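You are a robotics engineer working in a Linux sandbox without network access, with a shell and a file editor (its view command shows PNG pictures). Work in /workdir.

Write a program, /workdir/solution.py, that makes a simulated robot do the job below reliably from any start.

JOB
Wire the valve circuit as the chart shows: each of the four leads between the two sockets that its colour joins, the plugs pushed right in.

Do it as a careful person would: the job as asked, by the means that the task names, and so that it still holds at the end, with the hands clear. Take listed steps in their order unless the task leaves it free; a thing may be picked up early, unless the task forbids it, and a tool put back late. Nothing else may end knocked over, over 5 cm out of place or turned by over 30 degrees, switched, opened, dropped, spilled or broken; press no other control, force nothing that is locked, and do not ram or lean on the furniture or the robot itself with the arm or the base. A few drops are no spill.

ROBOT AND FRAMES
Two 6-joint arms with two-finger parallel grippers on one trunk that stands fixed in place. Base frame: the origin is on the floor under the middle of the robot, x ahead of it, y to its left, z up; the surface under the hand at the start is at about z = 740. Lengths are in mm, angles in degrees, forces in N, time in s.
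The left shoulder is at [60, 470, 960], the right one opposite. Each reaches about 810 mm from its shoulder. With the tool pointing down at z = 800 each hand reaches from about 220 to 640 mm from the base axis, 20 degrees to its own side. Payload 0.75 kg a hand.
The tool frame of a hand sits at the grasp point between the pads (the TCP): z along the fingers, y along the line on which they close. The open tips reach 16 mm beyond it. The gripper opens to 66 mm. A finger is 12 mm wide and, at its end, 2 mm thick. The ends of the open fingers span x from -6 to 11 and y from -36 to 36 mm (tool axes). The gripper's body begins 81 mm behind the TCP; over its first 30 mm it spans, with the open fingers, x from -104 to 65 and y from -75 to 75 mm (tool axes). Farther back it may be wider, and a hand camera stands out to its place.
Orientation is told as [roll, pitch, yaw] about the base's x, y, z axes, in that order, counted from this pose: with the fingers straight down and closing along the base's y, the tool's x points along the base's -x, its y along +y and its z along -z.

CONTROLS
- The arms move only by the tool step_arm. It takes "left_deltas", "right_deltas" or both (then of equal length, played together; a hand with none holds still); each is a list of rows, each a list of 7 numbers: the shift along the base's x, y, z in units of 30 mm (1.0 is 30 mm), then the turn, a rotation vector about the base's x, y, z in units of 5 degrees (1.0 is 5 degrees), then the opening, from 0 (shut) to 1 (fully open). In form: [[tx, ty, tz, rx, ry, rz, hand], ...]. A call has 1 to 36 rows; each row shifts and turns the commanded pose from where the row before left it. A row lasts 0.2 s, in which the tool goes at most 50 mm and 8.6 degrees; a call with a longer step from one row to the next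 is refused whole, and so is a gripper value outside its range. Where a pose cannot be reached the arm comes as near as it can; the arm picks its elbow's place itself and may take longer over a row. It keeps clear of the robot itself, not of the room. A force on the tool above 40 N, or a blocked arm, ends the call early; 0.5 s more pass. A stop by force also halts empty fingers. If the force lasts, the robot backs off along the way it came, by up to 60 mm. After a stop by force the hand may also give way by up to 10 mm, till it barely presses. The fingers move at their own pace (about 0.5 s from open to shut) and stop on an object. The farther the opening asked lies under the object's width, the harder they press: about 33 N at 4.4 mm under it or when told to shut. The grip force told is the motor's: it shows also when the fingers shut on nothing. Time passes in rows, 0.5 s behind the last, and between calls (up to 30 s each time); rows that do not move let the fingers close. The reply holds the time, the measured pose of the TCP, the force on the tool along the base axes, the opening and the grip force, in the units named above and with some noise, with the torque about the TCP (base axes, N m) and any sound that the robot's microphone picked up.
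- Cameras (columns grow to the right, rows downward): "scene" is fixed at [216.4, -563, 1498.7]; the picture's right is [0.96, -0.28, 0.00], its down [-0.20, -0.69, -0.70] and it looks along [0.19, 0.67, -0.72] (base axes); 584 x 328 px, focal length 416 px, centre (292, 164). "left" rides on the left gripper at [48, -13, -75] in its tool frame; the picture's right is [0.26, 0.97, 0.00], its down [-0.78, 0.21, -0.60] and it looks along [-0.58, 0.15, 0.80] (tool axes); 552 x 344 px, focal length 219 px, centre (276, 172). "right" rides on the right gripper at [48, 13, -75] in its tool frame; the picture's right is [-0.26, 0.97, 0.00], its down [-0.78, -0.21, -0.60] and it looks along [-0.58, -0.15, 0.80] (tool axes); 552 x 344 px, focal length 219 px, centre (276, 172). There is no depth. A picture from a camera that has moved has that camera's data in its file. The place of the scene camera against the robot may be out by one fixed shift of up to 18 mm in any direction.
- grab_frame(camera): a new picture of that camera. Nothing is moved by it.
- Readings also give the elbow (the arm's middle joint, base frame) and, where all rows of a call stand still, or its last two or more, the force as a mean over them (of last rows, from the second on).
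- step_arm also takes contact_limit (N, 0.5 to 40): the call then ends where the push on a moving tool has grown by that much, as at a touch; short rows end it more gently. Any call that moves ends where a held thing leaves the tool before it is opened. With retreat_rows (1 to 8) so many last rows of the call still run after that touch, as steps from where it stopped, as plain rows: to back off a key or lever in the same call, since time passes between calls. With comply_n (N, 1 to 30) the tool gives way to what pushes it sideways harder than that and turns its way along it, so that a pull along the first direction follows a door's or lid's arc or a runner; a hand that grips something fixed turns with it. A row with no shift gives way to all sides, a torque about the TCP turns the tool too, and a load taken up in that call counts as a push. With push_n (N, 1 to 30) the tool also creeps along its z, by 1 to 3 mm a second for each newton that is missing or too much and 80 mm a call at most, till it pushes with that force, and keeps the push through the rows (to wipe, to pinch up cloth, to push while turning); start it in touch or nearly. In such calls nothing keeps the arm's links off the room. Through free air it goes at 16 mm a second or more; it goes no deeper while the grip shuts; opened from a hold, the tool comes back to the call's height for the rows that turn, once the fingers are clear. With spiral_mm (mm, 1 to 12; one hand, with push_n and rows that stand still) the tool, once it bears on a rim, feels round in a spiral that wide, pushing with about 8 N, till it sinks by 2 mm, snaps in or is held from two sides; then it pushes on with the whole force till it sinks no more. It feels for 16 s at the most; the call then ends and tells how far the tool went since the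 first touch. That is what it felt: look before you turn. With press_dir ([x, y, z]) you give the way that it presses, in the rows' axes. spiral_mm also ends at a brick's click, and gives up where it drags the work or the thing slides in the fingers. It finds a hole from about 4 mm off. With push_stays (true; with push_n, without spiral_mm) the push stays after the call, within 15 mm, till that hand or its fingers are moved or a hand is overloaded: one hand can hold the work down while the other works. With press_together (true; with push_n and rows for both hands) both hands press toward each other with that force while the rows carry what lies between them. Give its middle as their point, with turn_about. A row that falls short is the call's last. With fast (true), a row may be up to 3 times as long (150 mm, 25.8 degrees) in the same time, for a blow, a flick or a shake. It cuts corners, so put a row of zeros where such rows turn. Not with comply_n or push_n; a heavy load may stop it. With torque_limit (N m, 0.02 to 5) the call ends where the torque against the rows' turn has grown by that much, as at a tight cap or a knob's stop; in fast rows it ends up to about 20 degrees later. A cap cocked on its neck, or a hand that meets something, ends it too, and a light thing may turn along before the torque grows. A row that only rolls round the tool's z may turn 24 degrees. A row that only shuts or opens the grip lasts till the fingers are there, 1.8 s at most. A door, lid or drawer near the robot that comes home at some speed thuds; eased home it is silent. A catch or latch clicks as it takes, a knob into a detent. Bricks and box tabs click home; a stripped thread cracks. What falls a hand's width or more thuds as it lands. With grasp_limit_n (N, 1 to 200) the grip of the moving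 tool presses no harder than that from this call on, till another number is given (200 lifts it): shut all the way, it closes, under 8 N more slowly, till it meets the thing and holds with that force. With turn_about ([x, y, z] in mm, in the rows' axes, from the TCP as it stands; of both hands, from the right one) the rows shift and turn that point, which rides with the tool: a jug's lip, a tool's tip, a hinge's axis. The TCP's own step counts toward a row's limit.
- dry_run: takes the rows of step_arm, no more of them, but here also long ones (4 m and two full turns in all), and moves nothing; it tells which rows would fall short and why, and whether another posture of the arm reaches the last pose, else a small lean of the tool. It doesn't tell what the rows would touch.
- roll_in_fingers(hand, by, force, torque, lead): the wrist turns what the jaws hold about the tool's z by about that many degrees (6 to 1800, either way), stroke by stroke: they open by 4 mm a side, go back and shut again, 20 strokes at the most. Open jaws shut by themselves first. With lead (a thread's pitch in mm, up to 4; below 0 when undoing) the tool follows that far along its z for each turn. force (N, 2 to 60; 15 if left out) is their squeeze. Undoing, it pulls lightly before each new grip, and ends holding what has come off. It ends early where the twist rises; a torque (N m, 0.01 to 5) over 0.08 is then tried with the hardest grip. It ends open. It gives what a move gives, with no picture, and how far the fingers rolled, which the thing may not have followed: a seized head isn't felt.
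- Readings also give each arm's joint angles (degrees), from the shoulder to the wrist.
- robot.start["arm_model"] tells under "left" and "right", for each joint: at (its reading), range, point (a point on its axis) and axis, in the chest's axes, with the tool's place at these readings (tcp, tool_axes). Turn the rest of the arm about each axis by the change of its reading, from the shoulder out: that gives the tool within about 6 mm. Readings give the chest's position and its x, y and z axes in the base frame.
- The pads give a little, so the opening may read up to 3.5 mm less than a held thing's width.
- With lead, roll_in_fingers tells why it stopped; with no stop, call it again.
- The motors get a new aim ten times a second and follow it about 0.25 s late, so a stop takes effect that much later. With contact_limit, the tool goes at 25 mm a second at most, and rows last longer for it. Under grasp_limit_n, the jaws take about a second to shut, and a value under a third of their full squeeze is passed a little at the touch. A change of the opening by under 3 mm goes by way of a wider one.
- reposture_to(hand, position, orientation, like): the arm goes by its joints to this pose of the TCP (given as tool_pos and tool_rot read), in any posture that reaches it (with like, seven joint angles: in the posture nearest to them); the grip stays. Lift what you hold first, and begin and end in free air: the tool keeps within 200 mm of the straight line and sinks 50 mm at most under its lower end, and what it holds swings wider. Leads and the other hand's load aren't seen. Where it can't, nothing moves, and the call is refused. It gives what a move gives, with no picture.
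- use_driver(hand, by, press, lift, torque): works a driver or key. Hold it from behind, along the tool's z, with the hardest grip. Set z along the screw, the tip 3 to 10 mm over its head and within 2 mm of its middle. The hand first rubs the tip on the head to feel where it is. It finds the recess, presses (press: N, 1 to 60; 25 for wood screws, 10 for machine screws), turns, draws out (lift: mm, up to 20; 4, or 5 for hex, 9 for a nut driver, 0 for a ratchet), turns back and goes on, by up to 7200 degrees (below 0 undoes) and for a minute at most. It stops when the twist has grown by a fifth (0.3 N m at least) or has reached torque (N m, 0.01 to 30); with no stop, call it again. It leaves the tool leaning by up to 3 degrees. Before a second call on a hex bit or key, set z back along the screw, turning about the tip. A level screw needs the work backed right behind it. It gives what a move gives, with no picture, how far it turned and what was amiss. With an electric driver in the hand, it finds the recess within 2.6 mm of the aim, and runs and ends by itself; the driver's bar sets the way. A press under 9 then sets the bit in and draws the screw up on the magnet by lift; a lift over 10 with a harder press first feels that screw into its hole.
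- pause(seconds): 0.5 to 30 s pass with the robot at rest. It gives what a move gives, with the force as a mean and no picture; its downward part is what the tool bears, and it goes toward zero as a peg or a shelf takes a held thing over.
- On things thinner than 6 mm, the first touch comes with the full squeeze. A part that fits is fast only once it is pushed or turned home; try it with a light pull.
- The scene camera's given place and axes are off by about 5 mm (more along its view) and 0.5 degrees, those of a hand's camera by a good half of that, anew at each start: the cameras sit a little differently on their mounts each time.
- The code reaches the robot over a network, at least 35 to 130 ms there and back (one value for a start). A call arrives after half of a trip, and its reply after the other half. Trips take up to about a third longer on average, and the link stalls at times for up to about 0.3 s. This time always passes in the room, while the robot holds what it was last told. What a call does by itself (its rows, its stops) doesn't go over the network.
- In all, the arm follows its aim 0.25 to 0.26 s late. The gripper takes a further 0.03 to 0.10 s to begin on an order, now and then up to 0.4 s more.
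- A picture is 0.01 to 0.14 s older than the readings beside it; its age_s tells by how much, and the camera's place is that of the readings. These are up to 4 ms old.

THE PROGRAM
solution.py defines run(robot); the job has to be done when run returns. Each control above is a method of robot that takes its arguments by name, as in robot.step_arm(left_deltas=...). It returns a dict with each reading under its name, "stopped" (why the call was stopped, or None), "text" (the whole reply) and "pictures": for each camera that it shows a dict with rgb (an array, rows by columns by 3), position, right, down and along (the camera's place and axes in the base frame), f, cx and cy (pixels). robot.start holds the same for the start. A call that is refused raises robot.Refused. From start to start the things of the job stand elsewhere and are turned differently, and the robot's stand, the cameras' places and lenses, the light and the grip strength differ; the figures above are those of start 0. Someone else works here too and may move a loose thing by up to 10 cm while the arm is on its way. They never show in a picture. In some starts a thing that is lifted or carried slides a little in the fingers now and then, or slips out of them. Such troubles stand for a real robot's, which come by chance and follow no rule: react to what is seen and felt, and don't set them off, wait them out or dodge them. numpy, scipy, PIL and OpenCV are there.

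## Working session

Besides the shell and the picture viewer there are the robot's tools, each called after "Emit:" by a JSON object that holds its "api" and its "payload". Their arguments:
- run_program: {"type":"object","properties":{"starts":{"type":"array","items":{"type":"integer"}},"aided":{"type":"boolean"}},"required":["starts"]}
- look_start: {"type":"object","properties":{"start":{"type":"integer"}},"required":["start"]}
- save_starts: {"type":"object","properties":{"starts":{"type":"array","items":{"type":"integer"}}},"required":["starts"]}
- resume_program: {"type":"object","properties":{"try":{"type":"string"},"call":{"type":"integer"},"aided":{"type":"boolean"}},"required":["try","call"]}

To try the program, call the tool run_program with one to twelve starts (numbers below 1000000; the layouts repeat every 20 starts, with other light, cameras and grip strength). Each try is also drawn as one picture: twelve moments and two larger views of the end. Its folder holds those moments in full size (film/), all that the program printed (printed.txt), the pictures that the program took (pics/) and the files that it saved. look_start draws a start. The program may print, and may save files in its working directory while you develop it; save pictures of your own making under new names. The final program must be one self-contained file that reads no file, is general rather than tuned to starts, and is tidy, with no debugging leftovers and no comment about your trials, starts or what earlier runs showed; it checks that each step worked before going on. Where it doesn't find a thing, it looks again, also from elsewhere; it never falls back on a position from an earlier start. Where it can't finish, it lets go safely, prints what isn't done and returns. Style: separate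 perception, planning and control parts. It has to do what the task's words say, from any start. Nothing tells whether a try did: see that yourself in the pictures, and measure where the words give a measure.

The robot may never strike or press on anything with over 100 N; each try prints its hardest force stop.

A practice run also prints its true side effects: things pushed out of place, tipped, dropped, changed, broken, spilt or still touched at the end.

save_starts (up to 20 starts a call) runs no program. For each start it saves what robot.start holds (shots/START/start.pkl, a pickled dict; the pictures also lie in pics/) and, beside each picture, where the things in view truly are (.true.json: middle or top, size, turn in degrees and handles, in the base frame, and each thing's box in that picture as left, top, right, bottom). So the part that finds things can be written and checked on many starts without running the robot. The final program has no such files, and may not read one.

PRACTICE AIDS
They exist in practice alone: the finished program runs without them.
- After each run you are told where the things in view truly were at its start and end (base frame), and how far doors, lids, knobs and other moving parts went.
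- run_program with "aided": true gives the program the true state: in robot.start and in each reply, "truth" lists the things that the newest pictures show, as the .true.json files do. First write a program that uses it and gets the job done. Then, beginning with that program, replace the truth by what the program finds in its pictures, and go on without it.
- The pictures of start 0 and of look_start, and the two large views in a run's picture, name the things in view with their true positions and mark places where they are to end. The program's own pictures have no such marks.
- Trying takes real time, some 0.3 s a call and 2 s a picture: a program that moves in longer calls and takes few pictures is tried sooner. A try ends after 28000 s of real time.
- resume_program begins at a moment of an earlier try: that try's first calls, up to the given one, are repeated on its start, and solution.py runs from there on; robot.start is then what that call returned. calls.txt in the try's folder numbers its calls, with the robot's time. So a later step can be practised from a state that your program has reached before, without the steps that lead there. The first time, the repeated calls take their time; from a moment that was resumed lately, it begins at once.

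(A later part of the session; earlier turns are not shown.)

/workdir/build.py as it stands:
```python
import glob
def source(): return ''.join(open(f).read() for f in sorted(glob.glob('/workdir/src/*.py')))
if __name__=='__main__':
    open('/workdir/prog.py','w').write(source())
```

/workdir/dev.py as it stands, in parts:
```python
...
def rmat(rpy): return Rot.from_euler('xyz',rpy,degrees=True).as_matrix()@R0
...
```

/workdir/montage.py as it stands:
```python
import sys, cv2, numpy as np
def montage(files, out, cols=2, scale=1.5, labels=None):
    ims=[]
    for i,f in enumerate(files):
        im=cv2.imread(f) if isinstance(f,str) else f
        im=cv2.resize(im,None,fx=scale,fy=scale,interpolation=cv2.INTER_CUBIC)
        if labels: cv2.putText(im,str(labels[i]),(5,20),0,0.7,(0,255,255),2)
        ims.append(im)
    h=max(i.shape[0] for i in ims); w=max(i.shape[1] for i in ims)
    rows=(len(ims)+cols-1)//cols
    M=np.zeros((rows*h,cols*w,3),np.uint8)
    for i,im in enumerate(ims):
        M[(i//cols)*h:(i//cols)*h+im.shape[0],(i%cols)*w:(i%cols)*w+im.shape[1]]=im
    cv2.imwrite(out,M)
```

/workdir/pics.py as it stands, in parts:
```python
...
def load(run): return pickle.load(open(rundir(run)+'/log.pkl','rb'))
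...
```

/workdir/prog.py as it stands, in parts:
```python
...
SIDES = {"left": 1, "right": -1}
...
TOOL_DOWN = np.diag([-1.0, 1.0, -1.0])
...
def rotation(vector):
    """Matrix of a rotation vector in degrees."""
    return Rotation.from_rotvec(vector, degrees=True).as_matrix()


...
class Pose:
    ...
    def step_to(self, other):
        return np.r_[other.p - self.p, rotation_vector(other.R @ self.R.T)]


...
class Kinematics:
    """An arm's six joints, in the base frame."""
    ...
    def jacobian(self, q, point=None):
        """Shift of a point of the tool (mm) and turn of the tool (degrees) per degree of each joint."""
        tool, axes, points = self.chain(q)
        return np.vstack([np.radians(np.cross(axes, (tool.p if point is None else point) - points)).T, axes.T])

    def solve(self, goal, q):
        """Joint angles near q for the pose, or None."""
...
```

```bash
cd /workdir && cat solution.py pics.py t_plug.py t_fing.py t_err.py; python3 - <<'E'
import pickle,numpy as np
s=pickle.load(open('shots/0/start.pkl','rb'))
print(s.keys()); print(s['arm_model']); print(s['text'][:1500])
E
cat shots/0/pics/*scene*.true.json | head -c 3000
```

```text
import sys; sys.path.insert(0,'/workdir')
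from dev import *
from kin import *
def run(robot):
    d=Dev(robot)
    poses=[([330,120,950],[0,-25,0]),([300,100,880],[0,-45,0]),([380,150,880],[0,-45,0]),([400,60,860],[0,-50,0]),([380,280,880],[0,-35,-35]),([450,300,830],[0,-20,-45]),
           ([460,170,830],[0,-45,0]),([460,150,790],[0,-10,0]),([460,80,790],[0,-10,0]),([440,20,790],[15,-20,0]),([380,80,790],[0,-10,0]),([340,0,800],[0,-10,25]),([330,180,800],[0,-10,-25]),([360,60,830],[0,-35,20]),([300,130,860],[0,0,0]),([350,100,900],[0,-30,0])]
    for k,s,o in (('left',1,'right'),('right',-1,'left')):
        d.go(o,[280,-s*380,1000],[0,0,0],quiet=True)
        for p,a in poses:
            d.go(k,[p[0],s*p[1],p[2]],[-s*a[0],a[1],s*a[2]],1,quiet=True,extra=1); d.pic(k)
        d.go(k,[300,s*200,980],[0,0,0],quiet=True)
    d.pic('scene')
    d.save()
import sys,pickle,glob,cv2,numpy as np
from montage import montage
def rundir(run):
    run=str(run); a=run.split('_')
    return glob.glob(f'/workdir/runs/{int(a[0]):03d}_'+(f'start{a[1]}' if len(a)>1 else '*'))[0]
def load(run): return pickle.load(open(rundir(run)+'/log.pkl','rb'))
def piclist(log): return [e for e in log if e['kind']=='pic']
def upright(e): 
    im=e['pictures'][e['cam']]['rgb']
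    return np.ascontiguousarray(im[::-1,::-1,::-1] if e['cam']!='scene' else im[...,::-1])
if __name__=='__main__':
    P=piclist(load(sys.argv[1])); idx=eval(sys.argv[2]) if len(sys.argv)>2 and sys.argv[2]!='all' else range(len(P))
    cols=int(sys.argv[3]) if len(sys.argv)>3 else 3; sc=float(sys.argv[4]) if len(sys.argv)>4 else 1.0
    montage([upright(P[i]) for i in idx],'/workdir/view/p.png',cols,sc,[f"{i} {P[i]['tag']}" for i in idx])
from pics import *
from prog import *
from dev import rmat
import time
np.set_printoptions(precision=1,suppress=True,linewidth=200)
for run in sys.argv[1:]:
    L=load(run); P=piclist(L); K={k:Kinematics(L[0]['arm_model'][k],Pose(np.eye(3),np.array([0,0,960.]))) for k in SIDES}; cal=Calibration(K); D={}
    for i in [1,17,3,19,6,22]+[j for j in range(32) if j not in (1,17,3,19,6,22)]:
        e=P[i]; k=e['cam']; pic=Picture(e['pictures'][k])
        pic.hidden=cv2.dilate(cv2.morphologyEx((pic.rgb.max(2)<75).astype('f'),cv2.MORPH_OPEN,np.ones((31,31))),np.ones((5,5)))
        tool=Pose(rmat(e[k+'_tool_rot']),np.array(e[k+'_tool_pos'])); q=K[k].solve(tool,np.array(e[k+'_joint angles'])[K[k].joints]); mount=tool.inverse()@pic.read_pose
        prior,spread=cal.predict(k,q,mount); wide=np.sqrt(np.diag(spread))[:3].max()>3
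        m=match_sockets(pic,prior,spread) if wide else prior
        fit=track_rail(pic,prior,spread,m) if m else None
        if fit: cal.learn(k,q,mount,fit.measured,fit.covariance)
        if len(D)<8 or not fit: print(i,wide,np.sqrt(np.diag(spread)),fit and (prior.step_to(fit.camera),fit.edges))
        D[i]=(pic,q,mount,k)
    print(cal.state); E=[]; t0=time.time()
    truth=[t for t in L[0]['truth'] if 'plug' in t['name']]
    for i,(pic,q,mount,k) in D.items():
        cam=cal.rail@cal.predict(k,q,mount)[0]; ground=np.median(pic.rgb[:60].reshape(-1,3),0)
        for c in COLOURS:
            for f in find_plugs(pic,cam,c,ground,lambda p:(p[:,0]>220)&(p[:,0]<cal.rail.p[0]-10)&(np.abs(p[:,1]-cal.rail.p[1])<380)):
                t=min([t for t in truth if c in t['name']],key=lambda t:np.linalg.norm(t['centre']-f.pose.p)); d=lying_plug(*t['centre'][:2],t['yaw']+90).step_to(f.pose)
                ax=rotation([0,0,t['yaw']+90])[:,0]; d[:3]+=3.5*ax
                if np.abs(d[[0,1,5]]).max()>9: print(i,c,f.pose.p,d,round(f.likeness,2),round(f.outline,2),f.ends)
                else: E.append(np.r_[d[[0,1,2,5]],f.likeness*10,f.outline*10,f.debug[2]*10,f.ends])
    E=np.array(E); print(len(E),'mean',E.mean(0),'std',E.std(0),'min',E.min(0),(time.time()-t0)/32)
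from pics import *
from prog import *
from dev import rmat
from scipy.optimize import minimize
np.set_printoptions(precision=1,suppress=True,linewidth=200)
P=piclist(load(4)); D=[]
for ids in ([0,1,2,3,4,5,6],[7,8,9],[11,12,13]):
    e=P[ids[0]]; pic=Picture(e['pictures']['left']); mount=Pose(rmat(e['left_tool_rot']),np.array(e['left_tool_pos'])).inverse()@pic.read_pose
    m=(np.max([P[i]['pictures']['left']['rgb'].max(2) for i in ids],0)<105).astype(np.uint8); m=cv2.morphologyEx(m,cv2.MORPH_OPEN,np.ones((3,3)))
    m=ndimage.binary_fill_holes(np.pad(m,((0,1),(0,0)),constant_values=0))[:-1]
    D.append((pic,mount,e['left_opening'],m))
print(mount.p,mount.R)
def draw(x,pic,mount,op):
    S=x[3:].reshape(-1,4); m=np.zeros((344,552),np.uint8); cam=Pose(mount.R,mount.p+x[:3])
    for sg in (1,-1):
        sec=[np.array([[a,sg*(op/2+y),z] for a in (x0,x1) for y in (0,w)]) for z,x0,x1,w in S]
        for a,b in zip(sec,sec[1:]): cv2.fillConvexPoly(m,np.round(hull_of(pic,cam,np.vstack([a,b]))*8).astype(np.int32),1,shift=3)
    return m
def cost(x): return sum((draw(x,*d[:3])!=d[3]).sum() for d in D)+30*(x[:3]**2).sum()+300*((x[3:7]-[16,-6,6,2])**2).sum()
x=np.r_[0,0,0, 16,-6,6,2, -25,-12,12,25, -45,-15,15,40, -81,-20,20,40.]
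rng=np.random.default_rng(0); c=cost(x)
for it in range(14000):
    y=x+rng.normal(size=len(x))*(rng.random(len(x))<.2)*rng.choice([.2,.7,2.5]); y[-4]=-81; cy=cost(y)
    if cy<c: x,c=y,cy
print(c,x[:3],x[3:].reshape(-1,4))
ims=[]
for d,i in zip(D,(0,7,13)):
    im=cv2.convertScaleAbs(P[i]['pictures']['left']['rgb'][...,::-1],alpha=1.4); cv2.drawContours(im,cv2.findContours(draw(x,*d[:3]),0,1)[0],-1,(0,0,255),1); ims.append(im[::-1,::-1].copy())
montage(ims,'view/z.png',3,1.0)
from pics import *
from prog import *
from kin import Kin
from dev import rmat
from scipy.optimize import least_squares
np.set_printoptions(precision=2,suppress=True,linewidth=200)
out=pickle.load(open('fits.pkl','rb'))
for run in out:
  L=load(run); P=piclist(L); K={k:Kin(L[0]['arm_model'][k]) for k in SIDES}; D=[]; prev={k:K[k].q0 for k in K}
  fits=dict(out[run])
  for i,e in enumerate(P[:32]):
    k=e['cam']; tool=Pose(rmat(e[k+'_tool_rot']),np.array(e[k+'_tool_pos'])); q=K[k].ik(tool.p,tool.R,np.array(e[k+'_joint angles'])[K[k].idx]); sg=np.tanh((q-prev[k])/1.); prev[k]=q
    if i not in fits or fits[i].edges<80: continue
    pic=Picture(e['pictures'][k]); J=K[k].fk(q,True)[2]
    Jc=J.copy(); Jc[:3]+=np.radians(np.cross(J[3:].T,pic.read_pose.p-tool.p)).T
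    # gravity-like loads: vertical rate of a point in the hand
    Jg=J[2]+np.radians(np.cross(J[3:].T,-tool.R[:,2]*110))[:,2]
    D.append((k,pic.read_pose,fits[i],Jc,Jg/10,sg,i))
  for name,use in [('offs',(0,0)),('offs+sag',(1,0)),('offs+sag+backlash',(1,1))]:
    def res(x,raw=False):
      rail=Pose(rotation([0,0,x[3]]),x[:3]); r=[]; R=[]
      for k,cam,fit,Jc,Jg,sg,i in D:
        a=x[4:28] if k=='left' else x[28:52]
        dq=a[:6]+use[0]*a[12:18]*Jg+use[1]*a[18:24]*sg
        st=Jc@dq+np.r_[cam.R@a[6:9],cam.R@a[9:12]]
        d=(rail.inverse()@cam.moved(st)).step_to(fit.camera)
        C=fit.covariance+np.diag([.3,.3,.3,.08,.08,.08])**2
        r.append(np.linalg.solve(np.linalg.cholesky(C),d)); R.append(d)
      if raw: return np.array(R),np.array(r)
      pri=np.tile(np.r_[[2]*6,[2]*3,[.3]*3,[1,2,2,4,4,4],[.5]*6],2)
      return np.r_[np.concatenate(r),x[4:]/pri,(x[2]-778)/.5]
    s=least_squares(res,np.r_[525,0,778,0,np.zeros(48)],loss='soft_l1'); R,r=res(s.x,True)
    print(run,name,len(D),'cost',round(s.cost,1),'med',np.median(np.abs(R),0)*1.5,'chi med',np.median((r**2).sum(1)).round(1),'rail',s.x[:4])
    if use[0] and use[1]:
      for a in s.x[4:].reshape(2,24): print('     off',a[:6],'mount',a[6:12],'\n        sag',a[12:18],'bl',a[18:])
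dict_keys(['stopped', 'text', 'time_s', 'left_tool_pos', 'left_tool_rot', 'left_wrist_force', 'left_torque', 'left_opening', 'left_grip_force', 'left_joint angles', 'left_elbow', 'right_tool_pos', 'right_tool_rot', 'right_wrist_force', 'right_torque', 'right_opening', 'right_grip_force', 'right_joint angles', 'right_elbow', 'chest position', 'chest axes', 'pictures', 'arm_model'])
{'left': {'at': [51.0, 12.36, 0.01, 82.56, 0.03, 86.36, 50.77], 'range': [[-175.0, 175.0], [-104.0, 70.0], [0.0, 0.0], [2.0, 178.0], [-175.0, 175.0], [-105.0, 126.0], [-175.0, 175.0]], 'point': [[60.0, 470.0, -48.0], [60.0, 470.0, 0.0], [60.0, 470.0, 0.0], [137.0, 374.9, 280.3], [262.4, 220.0, 263.1], [325.1, 142.6, 254.6], [323.6, 144.4, 149.8]], 'axis': [[0.0, 0.0, -1.0], [0.7772, 0.6293, 0.0], [0.0, 0.0, 0.0], [0.7772, 0.6293, 0.0], [-0.627, 0.7743, 0.0858], [0.7771, 0.6293, -0.0005], [0.0145, -0.0171, 0.9998]], 'slides': [False, False, False, False, False, False, False], 'tcp': [322.3, 146.0, 54.9], 'tool_axes': [[-0.9999, 0.0031, 0.0137], [0.0034, 0.9998, 0.017], [-0.0137, 0.0171, -0.9998]]}, 'right': {'at': [53.28, 22.89, 0.0, 68.62, 0.02, 89.72, 52.85], 'range': [[-175.0, 175.0], [-104.0, 70.0], [0.0, 0.0], [2.0, 178.0], [-175.0, 175.0], [-105.0, 126.0], [-175.0, 175.0]], 'point': [[60.0, -470.0, -48.1], [60.0, -470.0, 0.0], [60.0, -470.0, 0.0], [162.6, -332.5, 253.2], [282.1, -172.2, 247.9], [341.9, -92.1, 245.3], [340.5, -93.9, 140.6]], 'axis': [[0.0, 0.0, 1.0], [-0.8016, 0.5979, 0.0], [0.0, 0.0, 0.0], [-0.8016, 0.5979, 0.0], [0.5977, 0.8013, -0.0264], [-0.8016, 0.5979, 0.0004], [-0.0132, -0.017, -0.9998]], 'slides': [False, False, False, False, False, False, False], 'tcp': [339.3, -95.5, 45.6], 'tool_axes': [[-0.9999, -0.0067, 0.0126], [-0.0069, 0.9998, -0.017], [-0.0124, -0.017, -0.9998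]]}}
time_s: 0.0
left_tool_pos: [322.4, 146.0, 1014.9]
left_tool_rot: [1.0, 0.8, -0.2]
left_wrist_force: [-0.5, 0.2, -0.7]
left_torque: [-0.02, -0.05, 0.0]
left_opening: 66.1
left_grip_force: 0.0
left_joint angles: [51.0, 12.4, 0.0, 82.6, 0.0, 86.4, 50.8]
left_elbow: [137.9, 375.2, 1240.9]
right_tool_pos: [339.2, -95.7, 1005.6]
right_tool_rot: [-1.0, 0.7, 0.4]
right_wrist_force: [-0.6, 0.0, -0.3]
right_torque: [-0.02, 0.01, 0.02]
right_opening: 66.0
right_grip_force: 0.0
right_joint angles: [53.3, 22.9, 0.0, 68.6, 0.0, 89.7, 52.8]
right_elbow: [161.9, -331.2, 1214.7]
chest position: [-0.1, -0.1, 959.9]
chest axes: [[1.0, 0.0, 0.0], [0.0, 1.0, 0.0], [0.0, 0.0, 1.0]]
{"time_s": 0.0, "things": [{"name": "red lead", "centre": [374.0, -108.0, 744.0], "corners": [[472.0, -79.0, 746.0], [448.0, -38.0, 746.0], [298.0, -126.0, 748.0], [316.0, -166.0, 745.0]], "top_z": 748.0, "box": [272, 213, 346, 280]}, {"name": "red plug", "centre": [471.0, -23.0, 746.0], "size": [13.0, 13.0, 59.0], "yaw": -56.0, "tilt": 90, "foot_top_z": [740.0, 753.0], "box": [327, 198, 344, 215]}, {"name": "red plug", "centre": [495.0, -64.0, 746.0], "size": [13.0, 13.0, 59.0], "yaw": -57.0, "tilt": 90, "foot_top_z": [739.0, 754.0], "box": [345, 209, 361, 227]}, {"name": "black lead", "centre": [271.0, 211.0, 743.0], "corners": [[372.0, 196.0, 746.0], [213.0, 259.0, 742.0], [191.0, 213.0, 742.0], [355.0, 152.0, 746.0]], "top_z": 746.0, "box": [232, 147, 270, 164]}, {"name": "black plug", "centre": [398.0, 186.0, 746.0], "size": [13.0, 13.0, 59.0], "yaw": -112.0, "tilt": 90, "foot_top_z": [740.0, 753.0]}, {"name": "black plug", "centre": [380.0, 142.0, 746.0], "size": [13.0, 13.0, 59.0], "yaw": -112.0, "tilt": 90, "foot_top_z": [740.0, 753.0], "box": [267, 160, 291, 165]}, {"name": "green lead", "centre": [300.0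, -195.0, 743.0], "corners": [[401.0, -223.0, 746.0], [398.0, -168.0, 748.0], [231.0, -170.0, 742.0], [226.0, -225.0, 742.0]], "top_z": 748.0, "box": [238, 268, 337, 324]}, {"name": "green plug", "centre": [425.0, -170.0, 747.0], "size": [13.0, 13.0, 59.0], "yaw": -95.0, "tilt": 88, "foot_top_z": [739.0, 755.0], "box": [326, 263, 354, 272]}, {"name": "green plug", "centre": [428.0, -223.0, 746.0], "size": [13.0, 13.0, 59.0], "yaw": -90.0, "tilt": 90, "foot_top_z": [740.0, 753.0], "box": [337, 286, 366, 297]}, {"name": "blue lead", "centre": [347.0, 27.0, 743.0], "corners": [[449.0, 29.0, 746.0], [437.0, 75.0, 746.0], [271.0, 38.0, 742.0], [286.0, -19.0, 742.0]], "top_z": 746.0, "box": [242, 177, 320, 225]}, {"name": "blue plug", "centre": [464.0, 82.0, 746.0], "size": [13.0, 13.0, 59.0], "yaw": -76.0, "tilt": 90, "foot_top_z": [740.0, 753.0], "box": [308, 168, 329, 179]}, {"name": "blue plug", "centre": [476.0, 36.0, 746.0], "size": [13.0, 13.0, 59.0], "yaw": -76.0, "tilt": 90, "foot_top_z": [740.0, 753.0], "box": [318, 181, 340, 192]}, {"name": "end cap", "centre": [330.0, 427.0, 764.0], "size": [40.0, 40.0, 8.0], "yaw": -20.0, "tilt": 0, "foot_top_z": [760.0, 768.0]}, {"name": "small piston", "centre": [447.0, 429.0, 755.0], "size": [16.0, 16.0, 22.0], "yaw": -90.0, "tilt": 0, "foot_top_z": [744.0, 766.0]}, {"name": "end cap", "centre": [330.0, 485.0, 764.0], "size": [40.0, 40.0, 8.0], "yaw": -55.0, "tilt": 0, "foot_top_z": [760.0, 768.0]}, {"name": "cap stand", "centre": [330.0, 485.0, 752.0], "size": [160.0, 44.0, 24.0], "yaw": -90.0, "tilt": 0, "foot_top_z": [740.0, 764.0]}]}
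```

View /workdir/start0/pics/000_scene.png

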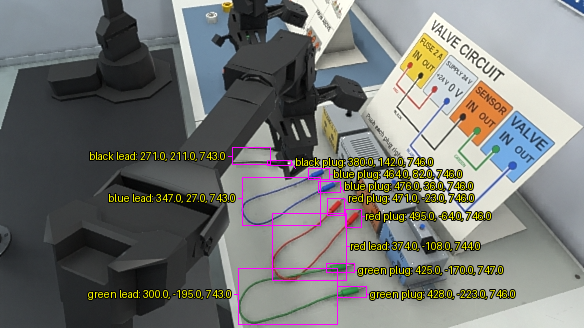

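```bash
cd /workdir && python3 pics.py 7_0 "[1,17,3,19,6,7]" 2 1.4 && python3 build.py && python3 t_plug.py 7_2 7_9
```

```text
1 True [ 42.8 105.8   9.3   3.3   3.2   7.3] (array([  1.3, -53.8,   0.8,   0.9,  -0.6,  -2.9]), 306)
17 True [20.2 11.4  9.3  3.3  3.2  5.2] (array([ 8.4, -2.7, -6.9,  2.8,  5.2, -4.6]), 214)
3 True [2.3 4.1 3.7 0.3 0.5 0.2] (array([-0.7,  1.7, -1.7,  0.1, -0.2,  0. ]), 322)
19 True [2.1 3.2 3.4 0.3 0.5 0.3] (array([ 0.5, -2.5,  0.7, -0. , -0.1, -0. ]), 192)
6 False [2.  1.1 1.4 0.2 0.3 0.2] (array([ 0.3, -0.6, -0. ,  0.1, -0.2, -0. ]), 202)
22 False [1.9 1.1 1.5 0.2 0.3 0.2] (array([-0.1,  0.8,  0.7,  0.1, -0. ,  0. ]), 100)
0 False [1.4 0.8 1.2 0.3 0.3 0.2] (array([ 0.3, -0. , -0.1, -0. ,  0.1, -0. ]), 266)
2 False [0.6 0.6 0.9 0.2 0.2 0.2] (array([ 0.1, -0.3, -0.1,  0. , -0. , -0. ]), 278)
[527.5  53.1 778.    0.1   0.4   0.4  -0.2  -1.5  -0.6  -1.4   0.2  -0.3  -1.2  -0.9   0.1   0.4  -0.7   0.1  -0.1   0.   -2.    0.    0.3   6.6  -1.6   0.9   0.2  -0.3  -0.3  -0.3  -0.9   0.7   1.1
  -0.2  -0.1  -0. ]
1 black [519.2 375.4 746.4] [ -17.3   -5.1   -0.1    0.    -0.1 -177.1] 0.35 0.45 3
17 black [ 521.4 -293.2  746.5] [ -22.2 -625.7    0.    -0.2    0.1   95.5] 0.53 0.67 11
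3 red [480.8 -20.7 746.2] [10.1  6.5 -0.3 -0.   0.2 -0.2] 0.3 0.4 0
6 black [520.9 371.5 746.5] [ -15.6   -9.     0.     0.4    0.1 -159.4] 0.58 0.4 0
4 black [526.3 379.4 746.4] [ -10.2   -1.1   -0.1   -0.     0.1 -179.6] 0.66 0.53 1
5 black [523.1 378.5 746.1] [ -13.5   -2.1   -0.4   -0.2    0.  -179.6] 0.54 0.4 3
16 black [ 487.7 -289.   746.5] [ -55.8 -621.5    0.    -0.1    0.1   90.9] 0.4 0.63 12
93 mean [ 2.3  3.3 -0.1  0.1  8.2  8.8 -3.  11.7] std [1.1 2.  0.2 0.6 1.5 1.6 1.5 3.9] min [-0.6 -2.9 -0.9 -3.6  3.6  3.8 -8.1  0. ] 0.26497717946767807
1 True [ 42.8 105.9   9.3   3.3   3.2   7.3] (array([ 16.1, 105.2,  -4.8,   3.8,   0. ,   0.9]), 221)
17 True [19.5 11.4  9.3  3.3  3.2  5.2] (array([ 2.3, -3.6, -4.1,  0. ,  1.5, -1.4]), 283)
3 True [2.3 4.3 3.5 0.3 0.5 0.2] (array([ 0.1,  1.2, -0. ,  0. , -0.1, -0. ]), 197)
19 True [2.1 3.2 3.4 0.3 0.5 0.2] (array([-0.2, -1.6,  0.3, -0.1, -0.2, -0.1]), 314)
6 False [2.  1.1 1.3 0.2 0.3 0.2] (array([ 1.6, -0.8,  0.7, -0. , -0.3, -0. ]), 76)
22 False [1.8 1.  1.3 0.2 0.3 0.2] (array([ 1.1,  1.5, -1.2, -0.1, -0.3,  0. ]), 181)
0 False [1.5 0.9 1.2 0.3 0.3 0.3] (array([-0.1, -0. ,  0.1,  0. ,  0.1, -0. ]), 147)
2 False [0.7 0.6 0.9 0.2 0.2 0.2] (array([-0. , -0.2, -0.2, -0. , -0. ,  0. ]), 159)
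[519.7 -95.3 778.1   0.3  -0.8   0.4  -0.1   1.5   2.5  -3.1   0.   -0.2  -0.6  -0.7   0.8  -2.1  -0.1  -0.1  -0.1   0.1  -0.1   0.2   0.    2.2   0.6  -0.5   0.3  -0.3  -1.5  -0.2  -2.3  -3.2   7.3
  -0.5  -0.3   0. ]
19 green [ 479.5 -277.1  746.5] [-5.  10.2 -0.   0.1 -0.6  2.5] 0.97 0.98 11
19 green [ 485.  -323.9  746.5] [-4.5 11.5 -0.   0.2 -0.3  1.5] 0.64 0.85 12
4 red [ 421.5 -112.1  746.5] [-4.2  9.1 -0.  -0.   0.1 -0. ] 0.53 0.66 9
4 black [425.5 137.2 746.7] [-9.   8.   0.2 -0.1 -0.1  0.4] 0.91 0.9 10
4 black [483.2  93.5 746.6] [ 48.7 -35.7   0.1   0.   -0.  140.1] 0.34 0.6 8
12 blue [491.8  11.4 746.4] [ -5.3   5.4  -0.1  -0.3   0.5 -26.5] 0.39 0.48 9
13 blue [456.1  43.8 746.2] [ -14.    -1.2   -0.3    0.6    0.5 -179.9] 0.48 0.66 4
23 green [ 485.1 -325.6  746.3] [-4.4  9.8 -0.2 -0.1  0.   1.4] 0.43 0.46 1
24 green [ 480.3 -277.3  746.2] [-4.2 10.1 -0.3  0.1 -0.2  1.9] 0.56 0.55 11
28 blue [487.1   4.5 746.2] [-10.   -1.5  -0.3  -0.1   0.2   0.5] 0.51 0.62 0
87 mean [-5.8  4.1 -0.1  0.1  8.4  8.6 -2.6 11.3] std [1.4 2.6 0.3 0.6 1.5 1.6 2.7 3.2] min [-8.9 -2.9 -0.7 -1.4  4.5  3.8 -6.9  0. ] 0.1954706311225891
```

View /workdir/view/p.png

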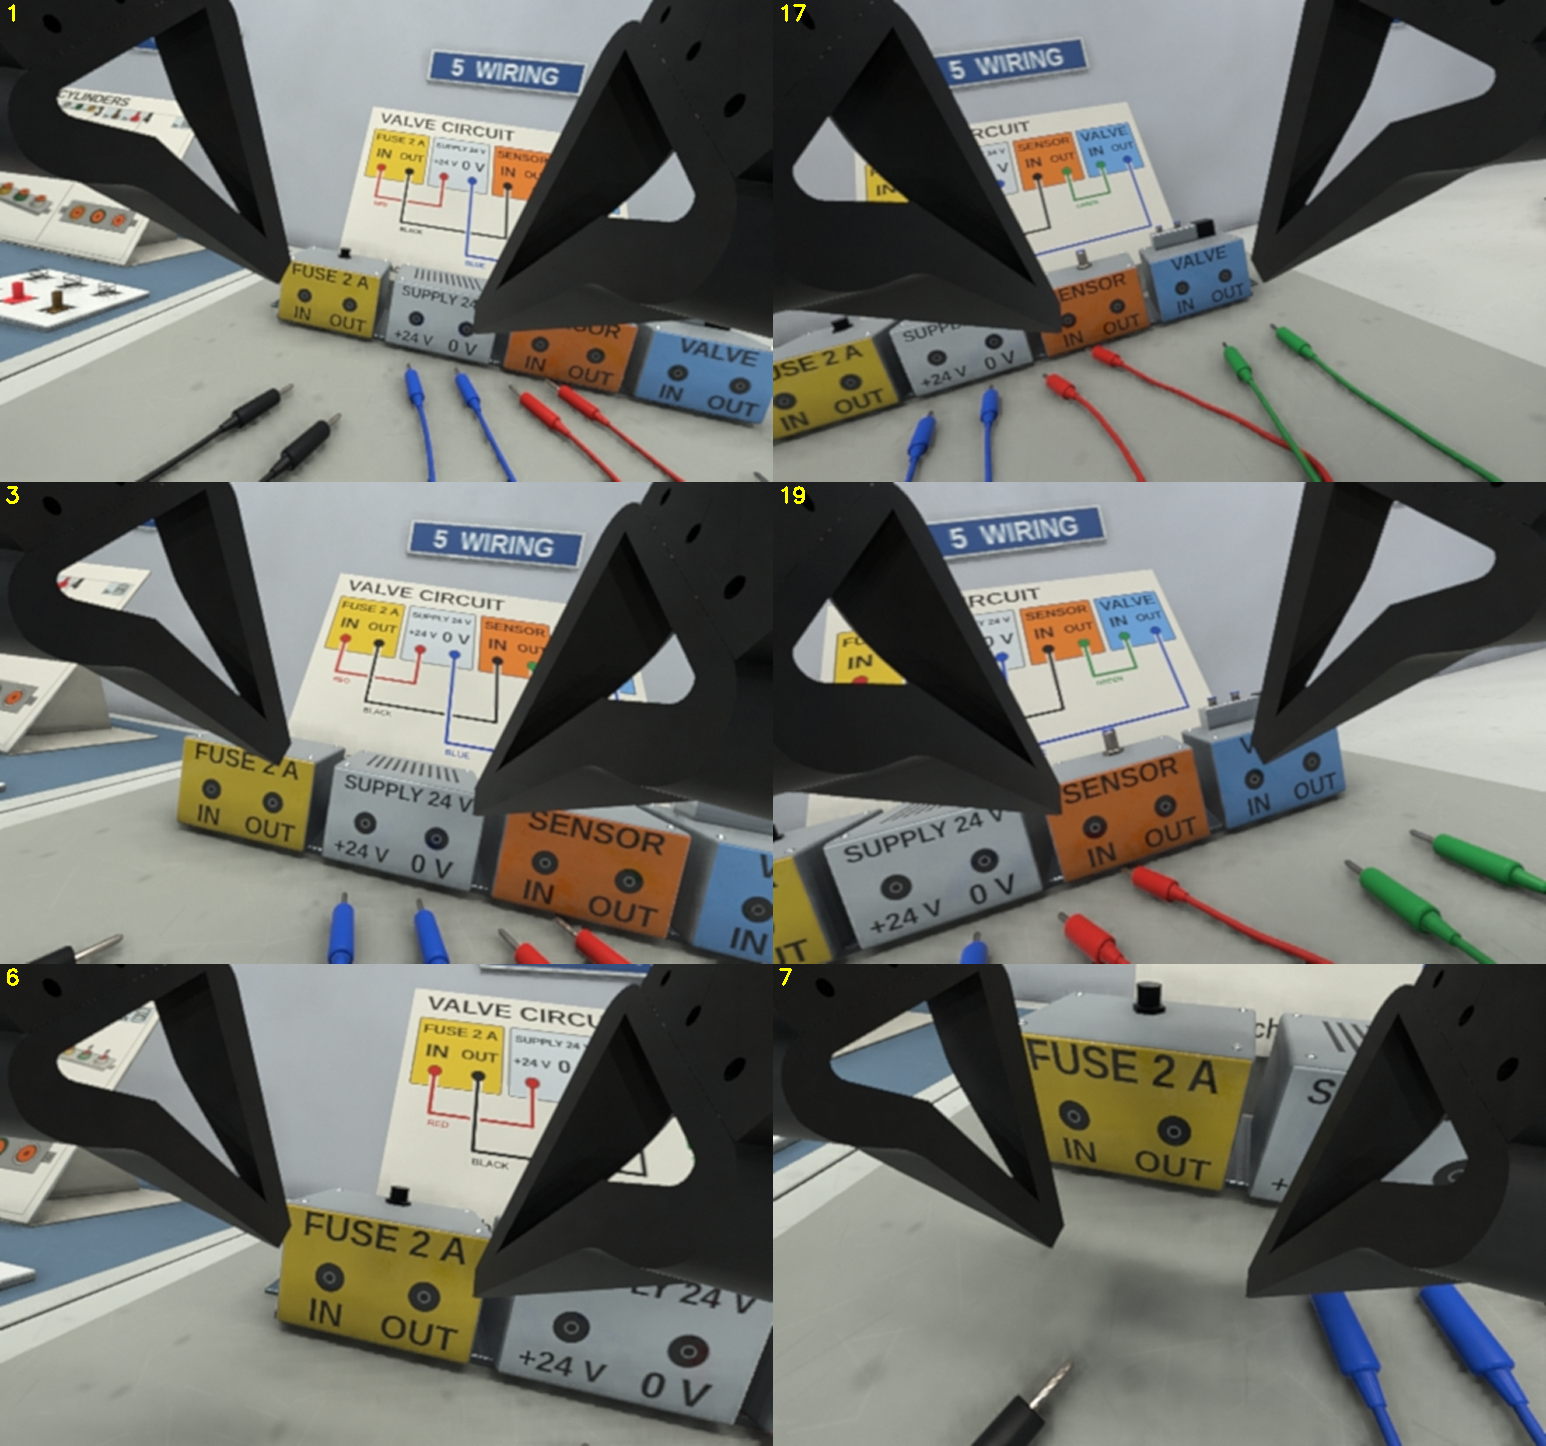

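```bash
cd /workdir && cat > t_stiff.py <<'E'
from pics import *
from prog import *
from dev import rmat
from scipy.optimize import least_squares
np.set_printoptions(precision=2,suppress=True,linewidth=200)
for run in ['7_0','7_2','7_9']:
  L=load(run); K={k:Kinematics(L[0]['arm_model'][k],Pose(np.eye(3),np.array([0,0,960.]))) for k in SIDES}
  for k in SIDES:
    D=[]; prev=Pose(rmat(L[0][k+'_tool_rot']),np.array(L[0][k+'_tool_pos'])); start=prev
    for e in L:
      if e['kind']!='move' or e['cmd'][0]!=k: continue
      tool=Pose(rmat(e[k+'_tool_rot']),np.array(e[k+'_tool_pos'])); q=K[k].solve(tool,np.array(e[k+'_joint angles'])[K[k].joints])
      cmd=Pose(e['cmd'][2],e['cmd'][1]); qa=K[k].solve(cmd,q)
      if qa is None or q is None: prev=cmd; continue
      J=K[k].jacobian(q); st=prev.step_to(cmd); st=st/max(np.linalg.norm(st[:3])/25,np.linalg.norm(st[3:])/7,1); dq=np.linalg.solve(J,st); prev=cmd
      w=np.r_[e.get(k+'_mean force',e[k+'_wrist_force']),np.radians(e[k+'_torque'])*1000]
      tau=J.T@w/np.radians(1)/1000
      load_=K[k].jacobian(q,tool([0,0,-110.]))[2]/10
      D.append((q,qa,dq,tau,load_,cmd,J))
    def res(x):
      r=[]
      for q,qa,dq,tau,ld,cmd,J in D:
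        c=Pose(cmd.R@start.R.T@TOOL_DOWN if 0 else cmd.R@rotation(x[3:6]),cmd.p+x[:3]); qa=K[k].solve(c,q)
        if qa is None: r.append(np.zeros(6)); continue
        r.append(np.where(np.abs(dq)>2*x[6:12]+.1,qa-q-x[6:12]*np.sign(dq)-np.r_[0,x[12:16],0]*ld,0))
      return np.r_[np.concatenate(r),x[:3]*.002]
    s=least_squares(res,np.r_[np.zeros(6),.2,.8,.5,.1,.15,.3,np.zeros(4)],loss='soft_l1',f_scale=.1,diff_step=None,x_scale=1.0,jac='2-point') if 0 else None
    # linear version
    A=[];b=[]
    for q,qa,dq,tau,ld,cmd,J in D:
      Ji=np.linalg.inv(J)
      for j in range(6):
        if abs(dq[j])<[.5,1.2,1.,.5,.5,.7][j]: continue
        row=np.zeros(18); row[:3]=-Ji[j,:3]; row[3:6]=-Ji[j,3:]@cmd.R; row[6+j]=np.sign(dq[j]); row[12+j]=ld[j]*(0<j<5); A.append(row); b.append(qa[j]-q[j])
    A=np.array(A);b=np.array(b); x=np.linalg.lstsq(A,b,rcond=1e-6)[0]
    print(run,k,'off',x[:6],'startrot',L[0][k+'_tool_rot'],'db',x[6:12],'droop',x[12:],'rms',np.std(A@x-b).round(2))
    E=np.array([qa-q+np.linalg.inv(J)@np.r_[x[:3],cmd.R@x[3:6]] for q,qa,dq,tau,ld,cmd,J in D]); T=np.array([d[3] for d in D]); LD=np.array([d[4] for d in D])
    out=[]
    for j in range(6):
      B=np.column_stack([E[:,j],LD[:,j],np.ones(len(E))]); c=np.linalg.lstsq(B,T[:,j],rcond=1e-4)[0]; out.append(np.r_[c,np.std(B@c-T[:,j])])
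    print('   Nm/deg',np.array(out).T[0],'load',np.array(out).T[1],'rms',np.array(out).T[3])
E
python3 t_stiff.py
```

```text
7_0 left off [-3.05  2.11  6.82  0.69 -0.32 -0.04] startrot [1.0, 0.8, -0.2] db [0.26 0.55 0.49 0.37 0.09 0.37] droop [-0.    1.66 -0.7  -7.94  4.33  0.  ] rms 0.32
   Nm/deg [-0.47 -0.31 -2.14  0.06 -0.45 -0.05] load [ 0.   -0.21 -4.54  0.51 10.11  0.  ] rms [0.48 0.5  1.11 0.19 1.   0.07]
7_0 right off [ 0.91  0.52  9.93 -1.27 -1.06 -0.3 ] startrot [-1.0, 0.7, 0.4] db [0.27 0.61 0.42 0.13 0.05 0.48] droop [-0.    1.54  0.47  9.73  5.53  0.  ] rms 0.29
   Nm/deg [-1.18 -0.23 -2.17  0.23  0.25 -0.07] load [ 0.   -1.49  9.68 -3.67  4.02 -0.  ] rms [0.4  0.43 1.21 0.12 1.03 0.06]
7_2 left off [-1.82  2.68  6.01  0.59 -0.71  0.1 ] startrot [0.7, 0.8, -0.2] db [0.24 0.63 0.36 0.18 0.14 0.36] droop [-0.    1.67 -0.02  2.91  1.68  0.  ] rms 0.19
   Nm/deg [-1.04 -0.6  -2.21  0.15 -1.57 -0.1 ] load [ 0.   -0.77  4.16 -0.64  8.35 -0.  ] rms [0.39 0.4  1.02 0.14 0.88 0.06]
7_2 right off [ 0.17 -0.22 10.94 -1.43 -1.12 -0.22] startrot [-1.1, 0.8, 0.5] db [0.25 0.6  0.49 0.05 0.01 0.28] droop [-0.    1.38  1.05 10.87  2.36  0.  ] rms 0.26
   Nm/deg [-1.05 -0.24 -2.46  0.39  0.68 -0.09] load [ 0.   -1.18 -1.92 -4.03  5.63  0.  ] rms [0.43 0.51 1.07 0.14 1.08 0.04]
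7_9 left off [-2.58  2.24  9.41  1.06 -0.39 -0.04] startrot [1.1, 0.7, -0.3] db [0.21 0.59 0.6  0.22 0.2  0.25] droop [ 0.    1.24  0.55 -4.29  3.4   0.  ] rms 0.19
   Nm/deg [-0.82 -0.33 -2.65 -0.09  0.42 -0.09] load [ 0.   -1.38  3.   -1.1   7.81  0.  ] rms [0.46 0.44 0.74 0.21 1.09 0.05]
7_9 right off [-0.33 -0.57  7.97 -0.62 -1.01 -0.09] startrot [-0.6, 1.0, 0.2] db [0.2  0.68 0.46 0.14 0.21 0.34] droop [-0.    1.64  0.51  1.13  1.16  0.  ] rms 0.2
   Nm/deg [-0.82 -0.28 -2.98 -0.15  2.86 -0.11] load [ 0.   -0.86  4.73  0.44 -0.05 -0.  ] rms [0.34 0.43 0.62 0.12 0.88 0.04]
```

```bash
cd /workdir && python3 pics.py 4 "[8,9,10,11,12,13]" 2 1.4
```

```text
(no output)
```

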